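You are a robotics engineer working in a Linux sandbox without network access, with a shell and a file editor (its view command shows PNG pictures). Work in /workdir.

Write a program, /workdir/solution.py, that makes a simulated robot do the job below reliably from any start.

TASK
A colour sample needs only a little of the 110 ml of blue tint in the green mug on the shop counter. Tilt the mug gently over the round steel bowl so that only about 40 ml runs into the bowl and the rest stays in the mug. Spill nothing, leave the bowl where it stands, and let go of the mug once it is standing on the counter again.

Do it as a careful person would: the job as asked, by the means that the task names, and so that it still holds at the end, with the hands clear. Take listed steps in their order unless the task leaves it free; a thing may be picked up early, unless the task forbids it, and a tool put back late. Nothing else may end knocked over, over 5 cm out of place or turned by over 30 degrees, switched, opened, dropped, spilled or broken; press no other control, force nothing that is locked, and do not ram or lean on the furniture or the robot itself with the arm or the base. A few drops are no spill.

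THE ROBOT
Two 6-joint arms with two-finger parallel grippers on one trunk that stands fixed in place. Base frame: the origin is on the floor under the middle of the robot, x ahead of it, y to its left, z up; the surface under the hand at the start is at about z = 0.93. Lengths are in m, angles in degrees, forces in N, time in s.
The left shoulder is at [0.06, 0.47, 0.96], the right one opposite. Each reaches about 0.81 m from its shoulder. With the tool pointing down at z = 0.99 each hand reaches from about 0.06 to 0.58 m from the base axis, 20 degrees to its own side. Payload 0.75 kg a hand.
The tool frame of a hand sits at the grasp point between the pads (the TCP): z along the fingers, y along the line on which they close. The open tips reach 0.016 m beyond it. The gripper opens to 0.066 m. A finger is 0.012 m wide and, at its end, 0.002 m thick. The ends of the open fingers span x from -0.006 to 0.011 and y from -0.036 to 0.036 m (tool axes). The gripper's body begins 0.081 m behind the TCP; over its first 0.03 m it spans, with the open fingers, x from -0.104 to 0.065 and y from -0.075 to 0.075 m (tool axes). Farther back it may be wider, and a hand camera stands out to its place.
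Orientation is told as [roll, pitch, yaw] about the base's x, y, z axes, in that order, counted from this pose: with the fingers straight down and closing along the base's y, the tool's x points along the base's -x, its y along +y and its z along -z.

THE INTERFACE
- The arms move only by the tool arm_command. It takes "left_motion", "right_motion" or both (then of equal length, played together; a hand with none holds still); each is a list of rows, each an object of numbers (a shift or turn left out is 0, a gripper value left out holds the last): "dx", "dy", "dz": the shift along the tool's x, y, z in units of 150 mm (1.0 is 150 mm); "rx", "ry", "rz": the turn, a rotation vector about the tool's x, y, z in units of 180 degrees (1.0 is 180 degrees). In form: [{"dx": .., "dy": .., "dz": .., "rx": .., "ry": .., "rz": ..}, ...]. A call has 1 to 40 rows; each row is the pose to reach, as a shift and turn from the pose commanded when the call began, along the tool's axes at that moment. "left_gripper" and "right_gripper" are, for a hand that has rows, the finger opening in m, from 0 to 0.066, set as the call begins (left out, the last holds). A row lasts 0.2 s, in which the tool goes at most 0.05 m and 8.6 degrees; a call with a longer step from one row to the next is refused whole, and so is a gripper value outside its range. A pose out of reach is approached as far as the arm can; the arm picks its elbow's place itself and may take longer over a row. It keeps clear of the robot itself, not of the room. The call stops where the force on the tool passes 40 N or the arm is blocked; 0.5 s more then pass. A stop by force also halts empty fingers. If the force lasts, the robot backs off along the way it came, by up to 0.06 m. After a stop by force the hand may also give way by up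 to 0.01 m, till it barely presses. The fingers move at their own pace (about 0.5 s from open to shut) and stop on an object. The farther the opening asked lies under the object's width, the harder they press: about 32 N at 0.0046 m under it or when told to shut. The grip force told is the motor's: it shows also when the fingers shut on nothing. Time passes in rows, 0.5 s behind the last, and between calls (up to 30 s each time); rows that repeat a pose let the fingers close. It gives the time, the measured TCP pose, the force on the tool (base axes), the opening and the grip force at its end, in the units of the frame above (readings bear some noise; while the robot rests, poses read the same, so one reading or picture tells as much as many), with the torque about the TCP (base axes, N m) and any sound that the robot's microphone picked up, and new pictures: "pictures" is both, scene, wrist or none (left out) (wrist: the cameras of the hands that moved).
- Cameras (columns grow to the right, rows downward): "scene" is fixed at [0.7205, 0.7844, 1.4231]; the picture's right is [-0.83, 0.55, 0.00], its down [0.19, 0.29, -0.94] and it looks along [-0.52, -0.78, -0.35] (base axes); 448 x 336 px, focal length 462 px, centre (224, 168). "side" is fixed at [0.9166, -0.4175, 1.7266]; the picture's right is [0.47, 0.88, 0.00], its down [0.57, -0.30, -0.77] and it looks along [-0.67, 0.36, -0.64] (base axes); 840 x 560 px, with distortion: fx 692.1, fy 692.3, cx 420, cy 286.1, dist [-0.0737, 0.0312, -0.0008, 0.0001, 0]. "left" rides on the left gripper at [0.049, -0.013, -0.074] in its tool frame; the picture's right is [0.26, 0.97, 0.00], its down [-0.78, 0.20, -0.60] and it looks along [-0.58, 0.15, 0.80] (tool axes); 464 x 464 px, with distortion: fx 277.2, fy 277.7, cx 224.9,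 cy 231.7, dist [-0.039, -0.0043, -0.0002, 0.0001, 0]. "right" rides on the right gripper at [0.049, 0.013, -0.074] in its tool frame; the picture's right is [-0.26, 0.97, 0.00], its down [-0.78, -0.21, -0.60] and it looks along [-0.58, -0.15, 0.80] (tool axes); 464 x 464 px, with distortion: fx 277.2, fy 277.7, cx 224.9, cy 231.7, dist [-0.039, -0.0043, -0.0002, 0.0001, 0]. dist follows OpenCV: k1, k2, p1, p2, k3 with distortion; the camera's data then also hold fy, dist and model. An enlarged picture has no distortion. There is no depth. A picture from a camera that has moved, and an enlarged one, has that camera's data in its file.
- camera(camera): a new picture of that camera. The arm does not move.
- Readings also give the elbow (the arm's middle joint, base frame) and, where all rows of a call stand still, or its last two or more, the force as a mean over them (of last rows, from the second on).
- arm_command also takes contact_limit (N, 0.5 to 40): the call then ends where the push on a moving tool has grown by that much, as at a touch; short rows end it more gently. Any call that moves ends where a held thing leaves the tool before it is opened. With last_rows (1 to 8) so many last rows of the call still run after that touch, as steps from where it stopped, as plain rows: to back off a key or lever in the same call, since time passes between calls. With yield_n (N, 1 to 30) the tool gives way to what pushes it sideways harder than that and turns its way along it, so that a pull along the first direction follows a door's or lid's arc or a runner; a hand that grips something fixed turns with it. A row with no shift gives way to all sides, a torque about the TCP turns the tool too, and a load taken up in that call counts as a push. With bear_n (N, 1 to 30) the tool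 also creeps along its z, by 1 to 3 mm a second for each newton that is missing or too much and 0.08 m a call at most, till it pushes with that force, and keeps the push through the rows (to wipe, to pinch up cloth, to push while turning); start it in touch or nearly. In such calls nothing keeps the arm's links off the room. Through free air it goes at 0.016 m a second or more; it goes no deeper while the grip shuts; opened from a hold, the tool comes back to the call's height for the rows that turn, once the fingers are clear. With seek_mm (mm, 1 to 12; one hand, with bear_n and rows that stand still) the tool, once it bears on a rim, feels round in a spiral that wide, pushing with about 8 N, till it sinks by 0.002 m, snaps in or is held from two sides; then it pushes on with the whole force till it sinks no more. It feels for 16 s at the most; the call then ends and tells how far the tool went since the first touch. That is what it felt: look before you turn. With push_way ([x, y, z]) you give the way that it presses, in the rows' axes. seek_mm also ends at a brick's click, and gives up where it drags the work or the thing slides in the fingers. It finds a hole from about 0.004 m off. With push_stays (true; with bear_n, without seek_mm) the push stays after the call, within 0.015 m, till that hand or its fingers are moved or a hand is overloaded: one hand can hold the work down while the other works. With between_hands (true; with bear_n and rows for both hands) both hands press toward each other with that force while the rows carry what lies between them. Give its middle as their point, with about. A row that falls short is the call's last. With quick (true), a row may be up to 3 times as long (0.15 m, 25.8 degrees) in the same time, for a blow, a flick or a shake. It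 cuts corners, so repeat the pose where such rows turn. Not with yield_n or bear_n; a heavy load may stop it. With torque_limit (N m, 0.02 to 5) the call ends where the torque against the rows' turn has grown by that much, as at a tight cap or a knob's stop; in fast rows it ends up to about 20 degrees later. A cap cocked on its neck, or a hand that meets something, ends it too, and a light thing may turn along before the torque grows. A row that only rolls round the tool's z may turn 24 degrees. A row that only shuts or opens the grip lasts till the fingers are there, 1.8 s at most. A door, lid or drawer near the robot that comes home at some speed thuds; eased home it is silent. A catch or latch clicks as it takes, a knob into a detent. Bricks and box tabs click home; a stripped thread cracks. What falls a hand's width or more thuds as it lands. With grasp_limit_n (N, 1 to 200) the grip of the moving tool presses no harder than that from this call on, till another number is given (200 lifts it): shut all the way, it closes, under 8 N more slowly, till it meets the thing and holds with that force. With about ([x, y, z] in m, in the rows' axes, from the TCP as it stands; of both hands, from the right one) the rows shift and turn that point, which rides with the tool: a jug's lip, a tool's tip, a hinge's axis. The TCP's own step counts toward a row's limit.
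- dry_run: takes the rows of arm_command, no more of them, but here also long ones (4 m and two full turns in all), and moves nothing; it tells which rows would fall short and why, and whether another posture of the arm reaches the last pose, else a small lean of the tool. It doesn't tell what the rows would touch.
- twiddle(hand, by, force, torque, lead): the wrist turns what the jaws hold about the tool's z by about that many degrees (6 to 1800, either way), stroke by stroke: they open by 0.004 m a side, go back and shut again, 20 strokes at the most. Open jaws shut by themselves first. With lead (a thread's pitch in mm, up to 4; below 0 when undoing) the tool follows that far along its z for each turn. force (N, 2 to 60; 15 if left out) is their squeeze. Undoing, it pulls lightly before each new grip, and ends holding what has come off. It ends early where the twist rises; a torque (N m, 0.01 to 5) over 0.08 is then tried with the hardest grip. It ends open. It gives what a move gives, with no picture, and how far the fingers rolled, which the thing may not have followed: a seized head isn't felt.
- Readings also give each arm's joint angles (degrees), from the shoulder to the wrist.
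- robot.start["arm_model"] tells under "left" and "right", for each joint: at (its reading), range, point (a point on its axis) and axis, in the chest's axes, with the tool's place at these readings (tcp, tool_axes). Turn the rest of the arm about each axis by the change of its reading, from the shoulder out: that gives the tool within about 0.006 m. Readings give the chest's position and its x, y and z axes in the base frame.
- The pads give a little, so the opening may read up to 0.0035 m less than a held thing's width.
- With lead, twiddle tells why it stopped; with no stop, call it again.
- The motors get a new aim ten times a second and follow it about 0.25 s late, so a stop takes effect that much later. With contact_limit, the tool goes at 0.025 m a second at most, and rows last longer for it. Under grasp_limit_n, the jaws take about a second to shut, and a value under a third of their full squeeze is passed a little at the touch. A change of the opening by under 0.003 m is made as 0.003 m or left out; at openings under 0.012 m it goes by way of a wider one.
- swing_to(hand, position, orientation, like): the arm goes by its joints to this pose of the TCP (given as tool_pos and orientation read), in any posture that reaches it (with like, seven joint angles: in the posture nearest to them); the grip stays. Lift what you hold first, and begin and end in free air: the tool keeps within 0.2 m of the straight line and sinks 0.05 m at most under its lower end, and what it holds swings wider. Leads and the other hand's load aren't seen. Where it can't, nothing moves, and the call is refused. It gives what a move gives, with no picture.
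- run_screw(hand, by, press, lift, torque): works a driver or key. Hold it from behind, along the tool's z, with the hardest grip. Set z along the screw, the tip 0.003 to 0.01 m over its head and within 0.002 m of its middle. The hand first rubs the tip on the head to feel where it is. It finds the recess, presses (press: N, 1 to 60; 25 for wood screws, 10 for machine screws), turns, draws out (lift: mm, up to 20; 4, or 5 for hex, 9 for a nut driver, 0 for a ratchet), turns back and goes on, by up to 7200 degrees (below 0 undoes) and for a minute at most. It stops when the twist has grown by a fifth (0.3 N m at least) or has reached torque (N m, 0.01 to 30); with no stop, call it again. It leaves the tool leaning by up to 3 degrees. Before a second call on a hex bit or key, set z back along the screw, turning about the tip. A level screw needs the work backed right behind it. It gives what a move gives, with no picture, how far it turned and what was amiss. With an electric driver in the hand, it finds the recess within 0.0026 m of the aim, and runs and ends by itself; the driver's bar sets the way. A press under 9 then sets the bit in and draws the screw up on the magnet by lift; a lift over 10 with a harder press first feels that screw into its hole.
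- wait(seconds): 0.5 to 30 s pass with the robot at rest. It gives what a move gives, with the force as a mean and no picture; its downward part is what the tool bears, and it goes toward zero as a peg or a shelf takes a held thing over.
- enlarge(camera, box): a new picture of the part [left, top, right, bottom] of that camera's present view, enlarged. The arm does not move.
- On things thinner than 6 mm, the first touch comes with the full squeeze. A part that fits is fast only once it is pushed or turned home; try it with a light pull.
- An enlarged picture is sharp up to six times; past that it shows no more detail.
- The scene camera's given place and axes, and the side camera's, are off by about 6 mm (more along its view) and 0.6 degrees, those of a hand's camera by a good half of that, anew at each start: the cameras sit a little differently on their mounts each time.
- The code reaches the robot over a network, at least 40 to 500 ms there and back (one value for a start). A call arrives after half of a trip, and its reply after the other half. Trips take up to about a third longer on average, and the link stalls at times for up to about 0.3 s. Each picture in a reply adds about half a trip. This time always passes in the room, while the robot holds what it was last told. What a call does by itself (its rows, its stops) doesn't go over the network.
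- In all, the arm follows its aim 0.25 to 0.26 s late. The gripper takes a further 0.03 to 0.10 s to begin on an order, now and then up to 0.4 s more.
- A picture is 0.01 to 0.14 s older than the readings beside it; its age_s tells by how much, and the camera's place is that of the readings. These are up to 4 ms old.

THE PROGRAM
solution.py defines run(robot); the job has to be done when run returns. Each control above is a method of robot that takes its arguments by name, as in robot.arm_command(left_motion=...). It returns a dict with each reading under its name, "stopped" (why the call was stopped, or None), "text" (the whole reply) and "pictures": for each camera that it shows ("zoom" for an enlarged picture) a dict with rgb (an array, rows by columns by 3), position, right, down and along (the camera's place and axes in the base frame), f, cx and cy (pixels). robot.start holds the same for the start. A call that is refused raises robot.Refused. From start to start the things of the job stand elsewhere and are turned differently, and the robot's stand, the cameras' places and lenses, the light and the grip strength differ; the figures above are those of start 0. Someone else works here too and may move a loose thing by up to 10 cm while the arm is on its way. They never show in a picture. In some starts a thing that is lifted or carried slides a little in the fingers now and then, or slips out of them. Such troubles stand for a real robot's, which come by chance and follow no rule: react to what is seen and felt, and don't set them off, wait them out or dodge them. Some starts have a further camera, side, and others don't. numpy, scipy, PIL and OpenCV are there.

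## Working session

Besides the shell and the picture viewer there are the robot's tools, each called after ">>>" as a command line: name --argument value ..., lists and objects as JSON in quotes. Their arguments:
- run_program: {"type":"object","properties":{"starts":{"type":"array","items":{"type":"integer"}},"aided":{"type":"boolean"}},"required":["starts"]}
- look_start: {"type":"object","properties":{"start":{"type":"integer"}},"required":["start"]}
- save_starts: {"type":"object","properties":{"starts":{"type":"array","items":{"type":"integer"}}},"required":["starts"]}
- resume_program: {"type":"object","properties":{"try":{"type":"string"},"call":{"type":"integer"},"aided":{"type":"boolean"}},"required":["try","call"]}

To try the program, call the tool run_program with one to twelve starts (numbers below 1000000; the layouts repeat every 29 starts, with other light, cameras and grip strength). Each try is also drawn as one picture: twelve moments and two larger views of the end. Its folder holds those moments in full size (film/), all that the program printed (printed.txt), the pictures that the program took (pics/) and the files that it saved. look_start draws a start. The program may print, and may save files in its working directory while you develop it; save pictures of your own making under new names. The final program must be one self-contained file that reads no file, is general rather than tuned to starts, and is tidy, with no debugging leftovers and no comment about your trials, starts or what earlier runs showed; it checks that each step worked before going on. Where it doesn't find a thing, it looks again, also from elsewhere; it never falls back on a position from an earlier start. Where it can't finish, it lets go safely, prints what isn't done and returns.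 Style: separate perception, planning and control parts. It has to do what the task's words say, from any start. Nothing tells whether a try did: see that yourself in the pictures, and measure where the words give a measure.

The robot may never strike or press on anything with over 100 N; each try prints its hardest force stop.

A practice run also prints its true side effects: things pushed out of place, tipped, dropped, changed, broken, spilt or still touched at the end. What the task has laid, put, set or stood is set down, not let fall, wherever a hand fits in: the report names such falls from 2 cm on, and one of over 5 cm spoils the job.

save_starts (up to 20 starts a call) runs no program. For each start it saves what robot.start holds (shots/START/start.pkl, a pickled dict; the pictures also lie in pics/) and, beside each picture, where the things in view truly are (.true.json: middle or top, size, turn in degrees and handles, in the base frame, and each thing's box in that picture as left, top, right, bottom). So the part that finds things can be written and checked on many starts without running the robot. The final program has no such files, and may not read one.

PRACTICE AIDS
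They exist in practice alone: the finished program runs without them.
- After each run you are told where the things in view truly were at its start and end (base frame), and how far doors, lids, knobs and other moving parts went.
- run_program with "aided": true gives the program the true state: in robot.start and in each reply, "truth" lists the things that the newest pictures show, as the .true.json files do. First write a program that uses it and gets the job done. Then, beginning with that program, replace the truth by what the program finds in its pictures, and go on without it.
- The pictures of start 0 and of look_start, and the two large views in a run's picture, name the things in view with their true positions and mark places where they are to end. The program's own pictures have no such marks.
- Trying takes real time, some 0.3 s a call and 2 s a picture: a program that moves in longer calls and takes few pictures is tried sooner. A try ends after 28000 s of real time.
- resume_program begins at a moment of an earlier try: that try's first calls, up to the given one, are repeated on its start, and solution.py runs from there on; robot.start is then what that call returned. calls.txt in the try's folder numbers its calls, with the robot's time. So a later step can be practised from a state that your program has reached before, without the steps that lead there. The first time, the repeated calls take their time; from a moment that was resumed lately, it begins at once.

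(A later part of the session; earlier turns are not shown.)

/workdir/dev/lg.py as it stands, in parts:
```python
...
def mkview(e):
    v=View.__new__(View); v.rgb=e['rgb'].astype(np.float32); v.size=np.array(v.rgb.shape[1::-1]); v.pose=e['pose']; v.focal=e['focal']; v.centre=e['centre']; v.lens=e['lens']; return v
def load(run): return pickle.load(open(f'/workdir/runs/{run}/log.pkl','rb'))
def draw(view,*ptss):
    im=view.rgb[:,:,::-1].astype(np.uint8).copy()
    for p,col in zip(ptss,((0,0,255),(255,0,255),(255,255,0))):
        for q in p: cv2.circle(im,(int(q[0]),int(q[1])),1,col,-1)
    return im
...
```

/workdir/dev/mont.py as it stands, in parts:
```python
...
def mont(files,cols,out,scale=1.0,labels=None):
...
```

```bash
cd /workdir; cat src/c_planning.py; cat src/d_control.py
```

```text
# --------------------------------------------------------------------------
# Planning
# --------------------------------------------------------------------------

GRIP_LEAN = 26.0              # of the fingers along the wall, so that the camera looks into the mug
GRIP_DEPTH = 0.009            # a deeper pinch wedges on the curved wall and turns the mug
HANDLE_GAP = 52.0             # least angle from the handle to the fingers or the lip
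APPROACH = 0.07
LIFT = 0.035
BOWL_CLEARANCE = 0.028
BOWL_GAP = 0.135              # least distance from the bowl's axis to a place for the mug
CLUTTER_HEIGHT = 0.13         # of unknown things farther back on the counter
FREE_BEHIND = 0.06            # how far behind the mug's axis low parts of the hand may freely go
GOOD_MARGIN = 12.0
AZIMUTHS = np.arange(0.0, 360.0, 10.0)
LIP_WORTH = {155.0: 1.0, 170.0: 0.95, 140.0: 0.92, 125.0: 0.78, 185.0: 0.75}    # by the angle from the fingers
INSET_WORTH = {0.0: 1.0, 0.012: 0.88, 0.024: 0.7}
RELAY_WORTH = 0.65

HAND_POINTS = np.array(
    [[x, y, z] for x in (-0.02, 0.02) for y in (-0.075, 0.075) for z in (-0.081, -0.11)]
    + [[-0.115, y, z] for y in (-0.025, 0.025) for z in (-0.081, -0.145)]
    + [[0.065, 0.0, -0.081], [0.0, 0.0, 0.016]])
MUG_POINTS = np.vstack([circle(MUG_RADIUS, 12, -depth) for depth in np.linspace(0, MUG_HEIGHT, 5)] + [HANDLE_LINE])


@dataclass
class Stance:
    """A way to pour: the lip's bearing on the mug and in the room, and its offset from the bowl's middle."""
    lip: float
    heading: float
    inset: np.ndarray


@dataclass
class Plan:
    """Which arm takes the mug with which hold; it pours, or stands the mug at the pose `relay`."""
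    score: float
    arm: Kinematics
    hold: np.ndarray
    relay: np.ndarray = None


def wall_hold(arm, angle):
    """The tool's pose on the mug at this angle from the handle: one finger inside, the camera over the opening."""
    return (turn("z", angle) @ shift([0.034, 0.003 * arm.sign, -GRIP_DEPTH]) @ turn("z", 90 * arm.sign)
            @ turn("y", -GRIP_LEAN) @ turn("x", 180))


def backed_off(tool):
    return tool @ shift(-APPROACH * UP)


def standing(place, heading):
    return shift(place * [1, 1, 0] + (COUNTER_Z + MUG_HEIGHT) * UP) @ turn("z", heading)


def lifted(mug):
    return shift(LIFT * UP) @ mug


def lookout(arm, target):
    """A high pose with the arm drawn in, from which the fingers do not hide the target."""
    joints = np.array([arm.sign * bearing(target - arm.shoulder), -38.0, 88.0, 0.0, 80.0, -14.0])
    for _ in range(3):
        sight = target - transform(arm.pose(joints), np.array([0.049, 0.0, -0.074]))[0]
        joints[4] = np.clip(angle_between(sight, UP) + 16.0 - joints[1] - joints[2], 20, 120)
    return arm.pose(joints)


def overlooks(arm, centre):
    """Poses from which the camera looks down into the mug past the fingertips, the best first."""
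    outward = bearing(centre - arm.shoulder)
    slants, rolls = np.meshgrid([6.0, 14.0, 22.0, 30.0], np.arange(-180.0, 180.0, 30.0))
    tools = (shift(centre) @ turn("z", outward) @ turn("y", -slants.ravel()) @ shift(0.2 * UP)
             @ turn("z", rolls.ravel()) @ turn("y", -19.0) @ turn("x", 180) @ shift([-0.049, 0.0, 0.074]))
    margins = arm.margin(tools[:, None])
    order = np.argsort(0.4 * slants.ravel() + 0.01 * np.abs(rolls.ravel()) - margins.clip(max=GOOD_MARGIN))
    return [tools[index] for index in order if margins[index] > 0]


def rise_needed(mugs, hold, bowl, beside):
    """How far each pose of the held mug must rise to keep mug and hand off the bowl and the height `beside` it."""
    points = transform(mugs, np.vstack([MUG_POINTS, transform(hold, HAND_POINTS)]))
    beyond = np.linalg.norm(points[..., :2] - bowl[:2], axis=-1) - BOWL_RADIUS
    floor = np.interp(beyond, [0.015, 0.035], [bowl[2] + BOWL_CLEARANCE, beside])
    return (floor - points[..., 2]).max(axis=-1)


def pouring(stance, tilt, hold, bowl):
    """The mug's poses with its lip over the bowl, as low as is safe.  At small tilts the inset grows, for reach."""
    inset = np.interp(tilt, [40, 56], [2.1, 1])[..., None] * stance.inset
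    mugs = (shift(bowl + inset) @ turn("z", stance.heading) @ turn("y", tilt)
            @ shift([-MUG_RADIUS, 0, 0]) @ turn("z", -stance.lip))
    return shift(rise_needed(mugs, hold, bowl, bowl[2] - 0.01)[..., None] * UP) @ mugs


def carry(arm, hold, start, goal, bowl, count=30):
    """The joint margin and the mug's poses on a way that rises over the bowl and tilts no more than its ends."""
    share = np.linspace(0, 1, count)[:, None]
    spins, tips = [], []
    for pose in (start, goal):
        tip = Rotation.from_rotvec(np.cross(UP, pose[:3, 2]) / np.sinc(angle_between(UP, pose[:3, 2]) / 180))
        spins.append(bearing(tip.inv().apply(pose[:3, 0])))
        tips.append(turn("z", -spins[-1])[:3, :3] @ tip.as_rotvec())
    tipping = shift(np.zeros((count, 3)))
    tipping[:, :3, :3] = Rotation.from_rotvec((1 - share) * tips[0] + share * tips[1]).as_matrix()
    line = shift((1 - share) * start[:3, 3] + share * goal[:3, 3])
    fade = np.minimum(1, 6 * np.minimum(share, 1 - share))
    short = wrap(spins[1] - spins[0])
    ways = []
    for swing in (short, short - np.copysign(360, short)):
        mugs = line @ turn("z", spins[0] + swing * share[:, 0]) @ tipping
        rise = np.maximum(rise_needed(mugs, hold, bowl, COUNTER_Z + LIFT), 0)[:, None]
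        rise = np.maximum(rise, fade * gaussian_filter1d(maximum_filter1d(rise, 5, axis=0), 1.2, axis=0))
        mugs = shift(rise * UP) @ mugs
        ways.append((arm.margin(mugs @ hold), mugs))
    return max(ways, key=lambda way: min(way[0], 0))


def grip_scores(arm, tools, place, bowl):
    """How well the hand reaches these poses on a standing mug, and leaves them, with room to spare."""
    hand = transform(tools, HAND_POINTS)
    low = hand[..., 2] < COUNTER_Z + CLUTTER_HEIGHT
    overhang = np.where(low, hand[..., 0] - place[0], 0).max(axis=-1)
    bowl_gap = np.where(low, np.linalg.norm(hand[..., :2] - bowl[:2], axis=-1), 1).min(axis=-1) - BOWL_RADIUS
    margin = arm.margin(np.stack([backed_off(tools), tools, lifted(tools)], axis=-3))
    return np.minimum.reduce([margin, 500 * (FREE_BEHIND - overhang) + GOOD_MARGIN, 500 * (bowl_gap - 0.025)])


def stance_scores(arm, hold, bowl, tilts):
    """The workable stances, the best first, each with its score."""
    found = []
    for opposite, lip_worth in LIP_WORTH.items():
        lip = wrap(bearing(hold[:3, 3]) - arm.sign * opposite)
        if abs(lip) < HANDLE_GAP:
            continue
        for length, inset_worth in INSET_WORTH.items():
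            inset = length * level(bearing(arm.shoulder - bowl))
            margins = arm.margin(pouring(Stance(lip, AZIMUTHS[:, None], inset), tilts, hold, bowl) @ hold)
            scores = margins.clip(max=GOOD_MARGIN) * lip_worth * inset_worth + 0.05 * margins
            found += [(score, Stance(lip, heading, inset)) for score, heading in zip(scores, AZIMUTHS) if score > 0]
            if margins.max() > GOOD_MARGIN:
                break
    return sorted(found, key=lambda entry: -entry[0])


def plan_pour(arm, hold, start, bowl, tilts):
    """The score and the stance for a mug that is held at `start`, or None."""
    options = []
    for score, stance in stance_scores(arm, hold, bowl, tilts)[:10]:
        margin, _ = carry(arm, hold, start, pouring(stance, tilts[0], hold, bowl), bowl)
        if margin > 0:
            options.append((min(score, margin + 3), stance))
            if margin + 3 >= score:
                break
    return max(options, key=lambda option: option[0], default=None)


def plan_direct(arm, mug, bowl, tilts):
    angles = AZIMUTHS[np.abs(wrap(AZIMUTHS)) >= HANDLE_GAP]
    holds = wall_hold(arm, angles)
    scores = grip_scores(arm, mug @ holds, mug[:3, 3], bowl)
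    best = None
    for index in np.argsort(-scores):
        if scores[index] <= 0 or (best and best.score > min(scores[index], GOOD_MARGIN) - 0.5):
            break
        pour = plan_pour(arm, holds[index], lifted(mug), bowl, tilts)
        if pour and (not best or min(scores[index], pour[0]) > best.score):
            best = Plan(min(scores[index], pour[0]), arm, holds[index])
    return best


def free_places(centre, bowl):
    """Places from the mug's toward the bowl's, where the counter is known to be."""
    places = [centre + share * (bowl - centre) * [1, 1, 0] for share in np.linspace(0, 1, 31)]
    front = min(centre[0], bowl[0] - BOWL_RADIUS + MUG_RADIUS)
    places += [np.array([front, place[1], place[2]]) for place in places]
    return [centre] + [place for place in places if np.linalg.norm((place - bowl)[:2]) > BOWL_GAP]


def handle_room(place, headings, bowl):
    tips = place + HANDLE_REACH * level(headings)
    return 500 * (np.linalg.norm((tips - bowl)[..., :2], axis=-1) - BOWL_RADIUS - 0.02)


def plan_relay(arms, mug, bowl, tilts):
    """A move of the mug after which one of the arms can pour."""
    places, heading = free_places(mug[:3, 3], bowl), bearing(mug[:3, 0])
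    angles = [angle for angle in AZIMUTHS if abs(wrap(angle)) >= HANDLE_GAP]
    reach = {arm: np.array([grip_scores(arm, standing(place, AZIMUTHS) @ wall_hold(arm, 0), place, bowl)
                            for place in places]) for arm in arms}

    def reach_by_heading(arm, angle):
        return np.roll(reach[arm], -round(angle / AZIMUTHS[1]), axis=1)

    onward = np.full((len(places), len(AZIMUTHS)), -np.inf)
    for arm in arms:
        for angle in angles if reach[arm].max() > 0 else []:
            for score, _ in stance_scores(arm, wall_hold(arm, angle), bowl, tilts)[:1]:
                onward = np.maximum(onward, reach_by_heading(arm, angle).clip(max=score))
    onward = np.minimum(onward, [handle_room(place, AZIMUTHS, bowl) for place in places])
    candidates = []
    for arm in arms:
        for angle in angles:
            hold = wall_hold(arm, angle)
            pick = min(grip_scores(arm, mug @ hold, mug[:3, 3], bowl), GOOD_MARGIN)
            scores = np.minimum(onward, reach_by_heading(arm, angle)).clip(max=pick)
            scores *= 1 - np.abs(wrap(AZIMUTHS - heading)) / 1000
            place, end = np.unravel_index(scores.argmax(), scores.shape)
            if pick > 0 and scores[place, end] > 0:
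                candidates.append(Plan(scores[place, end], arm, hold, standing(places[place], AZIMUTHS[end])))
    for plan in sorted(candidates, key=lambda entry: -entry.score)[:12]:
        margin, _ = carry(plan.arm, plan.hold, lifted(mug), lifted(plan.relay), bowl)
        if margin > 0 and any(plan_direct(arm, plan.relay, bowl, tilts) for arm in arms):
            return replace(plan, score=min(plan.score, margin + 3))
    return None


def plan_job(arms, mug, bowl, tilts):
    """The next pick: straight to the pour where that leaves room at the joints, else by way of a nearer place."""
    plans = [plan for plan in (plan_direct(arm, mug, bowl, tilts) for arm in arms) if plan]
    if not any(plan.score > GOOD_MARGIN * RELAY_WORTH for plan in plans):
        relay = plan_relay(arms, mug, bowl, tilts)
        plans += [replace(relay, score=relay.score * RELAY_WORTH)] if relay else []
    return max(plans, key=lambda plan: plan.score, default=None)


def plan_set_down(arm, hold, start, wanted, bowl):
    """The mug's pose on the counter nearest to the wanted one that the hand reaches, or None."""
    options = []
    turns = wrap(AZIMUTHS)
    for place in free_places(wanted[:3, 3], bowl):
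        mugs = shift(place - wanted[:3, 3]) @ wanted @ turn("z", turns)
        scores = np.minimum(grip_scores(arm, mugs @ hold, place, bowl), handle_room(place, bearing(mugs[:, :3, 0]), bowl))
        costs = np.linalg.norm(place - wanted[:3, 3]) * 200 + np.abs(turns) / 10 - scores.clip(max=2)
        options += [(cost, mug) for cost, score, mug in zip(costs, scores, mugs) if score > -3]
    for _, mug in sorted(options, key=lambda option: option[0])[:30]:
        if carry(arm, hold, start, lifted(mug), bowl)[0] > min(arm.margin((start @ hold)[None]), 0) - 3:
            return mug
    return None


# --------------------------------------------------------------------------
# Control
# --------------------------------------------------------------------------

JOINT_FRICTION = np.array([0.2, 0.6, 0.35, 0.25, 0.25, 0.25])    # degrees by which each joint sticks
BRISK, STEADY, GENTLE = (0.03, 6.0), (0.014, 3.5), (0.006, 1.0)  # metres and degrees a row
WIDE_OPEN, WALL_OPENING = 0.066, 0.04


def straight(start, goal, count=12):
    share = np.linspace(0, 1, count)[:, None]
    spin = Rotation.from_matrix(goal[:3, :3] @ start[:3, :3].T).as_rotvec()
    poses = shift((1 - share) * start[:3, 3] + share * goal[:3, 3])
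    poses[:, :3, :3] = Rotation.from_rotvec(share * spin).as_matrix() @ start[:3, :3]
    return poses


def resample(path, knots, at):
    return np.column_stack([np.interp(at, knots, column) for column in path.T])


class Hand:
    """An arm with its gripper and camera.  Its aim leads the wanted pose by the soft joints' sag and friction."""

    def __init__(self, robot, side):
        self.robot, self.side = robot, side
        self.arm = Kinematics(robot.start, side)
        self.reading = robot.start
        self.aim = self.joints
        self.drift = np.zeros(6)
        self.camera = View(robot.start["pictures"][side])
        self.mount = np.linalg.inv(self.pose) @ self.camera.pose
        self.mount_error = None

    @property
    def pose(self):
        return pose_from_reading(self.reading, self.side)

    @property
    def joints(self):
        return self.arm.joints(self.pose)

    @property
    def opening(self):
        return self.reading[self.side + "_width"]

    def play(self, aims, opening=None):
        steps = np.linalg.inv(self.arm.pose(self.aim)) @ self.arm.pose(aims)
        rows = np.hstack([steps[:, :3, 3] / 0.15, Rotation.from_matrix(steps[:, :3, :3]).as_rotvec() / np.pi])
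        order = {self.side + "_motion": [dict(zip(("dx", "dy", "dz", "rx", "ry", "rz"), row)) for row in rows.tolist()]}
        if opening is not None:
            order[self.side + "_gripper"] = opening
        self.reading = self.robot.arm_command(**order)
        self.aim = aims[-1]
        if self.reading["stopped"]:
            self.aim, self.drift = self.joints, np.zeros(6)
            raise Trouble(f"the {self.side} arm was stopped: {self.reading['stopped']}")

    def track(self, path, pace, opening=None, longest=16, unload=False):
        """Follow a path of joint angles in pieces, each with a soft start and end and a fresh measure of the sag."""
        poses = self.arm.pose(path)
        turns = Rotation.from_matrix(poses[:-1, :3, :3]).inv() * Rotation.from_matrix(poses[1:, :3, :3])
        rows = np.maximum(np.linalg.norm(np.diff(poses[:, :3, 3], axis=0), axis=1) / pace[0],
                          np.degrees(turns.magnitude()) / pace[1])
        knots = np.concatenate([[0], np.cumsum(rows + 1e-6)])
        ends = np.linspace(0, knots[-1], int(knots[-1] / longest) + 2)
        for begin, end in zip(ends, ends[1:]):
            count = int(end - begin) + (12 if unload else 4)
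            speed = np.minimum(np.minimum(np.arange(1, count + 1), np.arange(count, 0, -1)), 3)
            share = np.concatenate([[0], np.cumsum(speed) / speed.sum()])
            wanted = resample(path, knots, begin + share * (end - begin))
            wanted += (self.joints - wanted[0]) * (1 - share[:, None])
            sag = self.aim - self.joints - JOINT_FRICTION * self.drift
            aims = []
            for before, joints, done in zip(wanted, wanted[1:], share[1:]):
                self.drift = np.clip(self.drift + (joints - before) / 0.15, -1, 1)
                aims.append(joints + sag * (1 - done * unload) + JOINT_FRICTION * self.drift)
            self.play(np.array(aims), opening)

    def follow(self, poses, pace, **options):
        self.track(np.unwrap(self.arm.joints(poses), period=360, axis=0), pace, **options)

    def move(self, pose, pace=STEADY, **options):
        self.follow(straight(self.pose, pose), pace, **options)

    def swing(self, pose, **options):
        """Go through free air by the joints."""
        self.track(np.linspace(self.joints, self.arm.joints(pose), 20), BRISK, longest=34, **options)

    def grip(self, opening):
        self.play(np.tile(self.aim, (5, 1)), opening)

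    def corrected(self, picture):
        view = View(picture)
        if self.mount_error is not None:
            view.pose = view.pose @ shift(self.mount_error)
        return view

    def look(self):
        """The camera's whole picture.  The first one that shows the fingers well tells how the camera is mounted."""
        picture = self.robot.camera(camera=self.side)["pictures"][self.side]
        if self.mount_error is None:
            self.mount_error = camera_offset(View(picture), self.pose, self.opening)
        return self.corrected(picture)

    def look_closely(self, points):
        """An enlarged picture that shows these points, as far as they are in view."""
        self.camera.pose = self.pose @ self.mount
        if self.mount_error is not None:
            self.camera.pose = self.camera.pose @ shift(self.mount_error)
        pixels = self.camera.project(points)
        low = np.clip(pixels.min(axis=0), 0, self.camera.size - 40)
        high = np.clip(pixels.max(axis=0), low + 40, self.camera.size)
        box = [int(value) for value in (*low, *high)]
        return self.corrected(self.robot.enlarge(camera=self.side, box=box)["pictures"]["zoom"])
```

```bash
cd /workdir; cat dev/e6.py; echo ------; cat dev/e7.py; echo ------; cat dev/lg.py; echo -----; cat dev/truth.py; echo ----; echo ----; cat dev/pe4.py
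```

```text
import pickle
np.set_printoptions(precision=3, suppress=True, linewidth=170)
def run(robot):
    global GRIP_LEAN,GRIP_DEPTH
    log=[]; L,R=Hand(robot,'left'),Hand(robot,'right')
    T=robot.start['truth']; T=T['things'] if isinstance(T,dict) else T
    m=[t for t in T if t['name']=='mug'][0]; b=[t for t in T if 'bowl' in t['name']][0]
    c=np.r_[m['centre'][:2],1.025]-0.019*level(m['yaw']); bowl=np.r_[b['centre'][:2],1.0]; handle=m['yaw']
    key=min(CFG,key=lambda k:abs(CFG[k][0]-m['centre'][0])+abs(CFG[k][1]-m['centre'][1])); _,_,GRIP_LEAN,GRIP_DEPTH,opp,top,real=CFG[key]
    def rec(tag,h,v,rim=None):
        t=[t for t in robot.last_truth if t['name']=='mug']
        log.append(dict(tag=tag,rgb=v.rgb.astype(np.uint8),pose=v.pose,focal=v.focal,centre=v.centre,lens=v.lens,tool=h.pose,truth=t,rim=rim and (rim.centre,rim.axis),w=h.opening,side=h.side,t=h.reading['time_s'])); pickle.dump(log,open('log.pkl','wb'))
        s=''
        if rim:
            M=frame(rim.centre,rim.axis,h.pose[:3,3]-rim.centre); G=np.linalg.inv(M)@h.pose
            s='sup %.2f tilt %.1f tcp %s toolz %s'%(rim.support,angle_between(rim.axis,UP),(G[:3,3]*1e3).round(1),np.degrees(np.arcsin(G[:2,2])).round(1))
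        print(tag,s,'true',t and t[0]['tilt'],'w',h.opening,'F',round(np.linalg.norm(h.reading[h.side+'_ft_force'])),'q',h.joints.round())
        if tag=='postobl': print('.\n'*25)
    oc,oe=robot.camera,robot.enlarge
    class P:
        start=robot.start; arm_command=staticmethod(robot.arm_command)
        def camera(s,**k): r=oc(**k); robot.last_truth=r['truth']; return r
        def enlarge(s,**k): r=oe(**k); robot.last_truth=r['truth']; return r
    L.robot=R.robot=P()
    for h in (L,R):
        h.swing(lookout(h.arm,bowl+[0,.03,.04])); rec('lookout',h,h.look()); print(h.mount_error)
        rec('lo_bowl',h,h.look_closely(Rim(bowl,UP).ring(0.11,12)))
    def see(tag,rim,reach=0.012,sway=3,pad=0.046):
        v=L.look_closely(rim.ring(pad,12)); r=fit_mug(v,rim,reach,sway); rec(tag,L,v,r); return r
    target=bowl
    if not real:
        target=np.r_[c[0]+.01,c[1]-.16,1.] if c[1]-bowl[1]>.3 else np.r_[c[0]-.03,c[1]+.16,1.]
    tilts=np.array([40.,55,68,min(top,84)]); G=wall_grip(L.arm); lip=opp
    best=[]
    for sc,az in zip(grasp_scores(L.arm,c,bowl),AZIMUTHS):
        hold=Hold(G,wrap(handle-az))
        if sc<0 or abs(hold.handle)<HANDLE_GAP or abs(wrap(hold.handle-lip))<HANDLE_GAP: continue
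        mg=L.arm.margin(pouring(Stance(lip,AZIMUTHS[:,None]),tilts,hold,target)@G)
        for k in np.argsort(-mg)[:3]:
            stn=Stance(lip,AZIMUTHS[k]); m2,_=carry(L.arm,hold,standing(c+LIFT*UP,az),pouring(stn,tilts[0],hold,target),target)
            best.append((min(sc,mg[k],m2),az,AZIMUTHS[k]))
    sc,az,eta=max(best); print('plan',sc,az,eta); stn=Stance(lip,eta)
    def inspect(tag,c):
        top_view=standing(c,az)@shift([-0.03,0,0.12])@G
        L.swing(top_view); r=see(tag+'top',Rim(c,UP),0.03,0.3,0.09)
        L.move(standing(r.centre,az)@shift([0.02,0,0.085])@G); r=see(tag+'obl',r,0.015,3,0.055)
        return r
    rim=inspect('pre',c)
    L.move(frame(rim.centre,rim.axis,level(az))@shift(HOVER*UP)@G,opening=WALL_OPENING); rim=see('hover',rim)
    for k in range(3):
        want=frame(rim.centre,rim.axis,level(az))@G
        if k and np.linalg.norm(want[:3,3]-L.pose[:3,3])<0.0025: break
        L.move(want,(0.01,2)); rim=see('down',rim)
    ground=rim
    L.grip(0.0); rim=see('shut',rim,0.012,6); inhand=rim.moved(np.linalg.inv(L.pose))
    up=shift(LIFT*UP)@L.pose; L.move(up,GENTLE); L.move(up,GENTLE)
    def held(tag,reach=0.006,sway=4):
        nonlocal inhand
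        r=see(tag,inhand.moved(L.pose),reach,sway)
        if r.support>.2: inhand=r.moved(np.linalg.inv(L.pose))
        M=frame(inhand.centre,inhand.axis,-inhand.centre); return Hold(np.linalg.inv(M),wrap(handle-az))
    hold=held('lift',0.012,8)
    home=frame(ground.centre,ground.axis,level(az))
    L.move(shift(LIFT*UP)@home@hold.tool,GENTLE); hold=held('level')
    mg,path=carry(L.arm,hold,L.pose@np.linalg.inv(hold.tool),pouring(stn,40.,hold,target),target); print('carry',mg)
    L.follow(path@hold.tool,STEADY,longest=10); L.move(path[-1]@hold.tool,GENTLE); hold=held('th40'); th0=40
    rec('monitor',R,R.look_closely(np.vstack([Rim(target,UP).ring(0.1,12),Rim(target+.13*UP,UP).ring(0.08,12)])))
    for th in [50,56]+list(range(60,top+1,3 if top<90 else 6))+[top,top-4,56,40]:
        L.follow(pouring(stn,np.linspace(th0,th,8),hold,target)@hold.tool,(0.006,1.5 if th<58 else 0.6)); th0=th
        robot.wait(seconds=1.5); h2=held('th%d'%th)
        if th==top: rec('monitor',R,R.look_closely(np.vstack([Rim(target,UP).ring(0.1,12),Rim(target+.13*UP,UP).ring(0.08,12)])))
    hold=h2
    mg,path=carry(L.arm,hold,L.pose@np.linalg.inv(hold.tool),shift(LIFT*UP)@home,target)
    L.follow(path@hold.tool,STEADY,longest=10); L.move(path[-1]@hold.tool,GENTLE); hold=held('back')
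    L.move(shift(0.008*UP)@home@hold.tool,GENTLE); L.move(shift(-0.003*UP)@home@hold.tool,GENTLE,unload=True); held('set')
    L.grip(WALL_OPENING); rim=see('open',inhand.moved(L.pose))
    L.move(shift(HOVER*UP)@L.pose,(0.01,2)); rim=see('hover2',rim); L.grip(WIDE_OPEN)
    inspect('post',rim.centre)
------

import pickle
def run(robot):
    log=[]; L,R=Hand(robot,'left'),Hand(robot,'right')
    T=robot.start['truth']; T=T['things'] if isinstance(T,dict) else T
    m=[t for t in T if t['name']=='mug'][0]; b=[t for t in T if 'bowl' in t['name']][0]
    c=np.r_[m['centre'][:2],1.025]-0.019*level(m['yaw']); bowl=np.r_[b['centre'][:2],1.0]
    def rec(tag,h,v):
        log.append(dict(tag=tag,rgb=v.rgb.astype(np.uint8),pose=v.pose,focal=v.focal,centre=v.centre,lens=v.lens,tool=h.pose,mug=c,yaw=m['yaw'],bowl=bowl,w=h.opening,side=h.side,err=h.mount_error))
    for h in (L,R):
        h.mount_error=camera_offset(View(robot.start['pictures'][h.side]),h.pose,h.opening)
    for h,ts in ((L,[(0.38,0.33),(0.42,0.15),(0.42,-0.05)]),(R,[(0.40,-0.2),(0.42,-0.03)])):
        for t in ts:
            h.swing(lookout(h.arm,np.r_[t,1.01])); rec('look',h,h.look())
        rec('bowl',h,h.look_closely(bowl+circle(0.11,12)))
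    L.swing(overlooks(L.arm,c)[0]); rec('top',L,L.look()); rec('topzoom',L,L.look_closely(c+circle(0.09,12)))
    pickle.dump(log,open('log.pkl','wb'))
------
import pickle,time,sys
exec(open('/workdir/src/a_geometry.py').read()+open('/workdir/src/b_perception.py').read())
np.set_printoptions(precision=3, suppress=True, linewidth=190)
from mont import mont
def mkview(e):
    v=View.__new__(View); v.rgb=e['rgb'].astype(np.float32); v.size=np.array(v.rgb.shape[1::-1]); v.pose=e['pose']; v.focal=e['focal']; v.centre=e['centre']; v.lens=e['lens']; return v
def load(run): return pickle.load(open(f'/workdir/runs/{run}/log.pkl','rb'))
def draw(view,*ptss):
    im=view.rgb[:,:,::-1].astype(np.uint8).copy()
    for p,col in zip(ptss,((0,0,255),(255,0,255),(255,255,0))):
        for q in p: cv2.circle(im,(int(q[0]),int(q[1])),1,col,-1)
    return im
if __name__=='__main__':
    log=load(sys.argv[1]); idx=[int(a) for a in sys.argv[4:]] or range(len(log))
    mont([draw(mkview(log[i])) for i in idx],int(sys.argv[2]),'/workdir/dev/m1.png',float(sys.argv[3]),[f"{i} {log[i]['tag']}" for i in idx])
-----
import pickle,json,glob,numpy as np
def things(s):
    out=[]
    for f in sorted(glob.glob(f'/workdir/shots/{s}/pics/*.true.json')):
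        for t in json.load(open(f))['things']:
            if not any(t['name']==o['name'] and t['centre']==o['centre'] for o in out): out.append(t)
    return out
def start(s): return pickle.load(open(f'/workdir/shots/{s}/start.pkl','rb'))
def mugbowl(s):
    T=things(s); m=[t for t in T if t['name']=='mug'][0]; b=[t for t in T if 'bowl' in t['name']][0]
    y=np.radians(m['yaw']); return np.array(m['centre'][:2])-0.019*np.array([np.cos(y),np.sin(y)]),y,np.array(b['centre'][:2])
----
----
from pe import *
rng=np.random.default_rng(1); n=0
for k in range(120):
    m=np.array([rng.uniform(.32,.53),rng.uniform(.03,.42)]); b=np.array([rng.uniform(.30,.49),rng.uniform(-.23,.05)]); y=rng.uniform(0,360)
    if np.linalg.norm(m-b)<.17: continue
    o=ev(standing(np.r_[m,0],y),np.r_[b,1.0],[]); n+=1
    if 'NO' in o or 'LOOP' in o or o.count('|')>2: print(m.round(2),b.round(2),round(y),o)
print(n)
```

```bash
cd /workdir/dev; cat mont.py; python3 - <<'E'
from lg import *
ims=[];labs=[]
for s in (1,3,7,8,13,16,21,26):
    log=load(f'010_start{s}')
    for i,e in enumerate(log):
        if e['tag']=='look':
            ims.append(draw(mkview(e))); labs.append(f'{s} {i}')
mont(ims[:20],5,'/workdir/dev/m1.png',0.75,labs[:20])
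mont(ims[20:],5,'/workdir/dev/m2.png',0.75,labs[20:])
E
```

```text
import sys,cv2,numpy as np
def mont(files,cols,out,scale=1.0,labels=None):
    ims=[cv2.imread(f) if isinstance(f,str) else f for f in files]
    h=max(i.shape[0] for i in ims); w=max(i.shape[1] for i in ims)
    rows=(len(ims)+cols-1)//cols
    M=np.zeros((rows*h,cols*w,3),np.uint8)
    for k,i in enumerate(ims):
        i=i.copy()
        t=labels[k] if labels else (files[k][-28:] if isinstance(files[k],str) else str(k))
        cv2.putText(i,t,(3,14),0,0.5,(0,0,0),3);cv2.putText(i,t,(3,14),0,0.5,(0,255,255),1)
        M[k//cols*h:k//cols*h+i.shape[0],k%cols*w:k%cols*w+i.shape[1]]=i
    if scale!=1: M=cv2.resize(M,None,fx=scale,fy=scale,interpolation=cv2.INTER_AREA if scale<1 else cv2.INTER_CUBIC)
    cv2.imwrite(out,M)
if __name__=='__main__':
    mont(sys.argv[4:],int(sys.argv[2]),sys.argv[1],float(sys.argv[3]))
```

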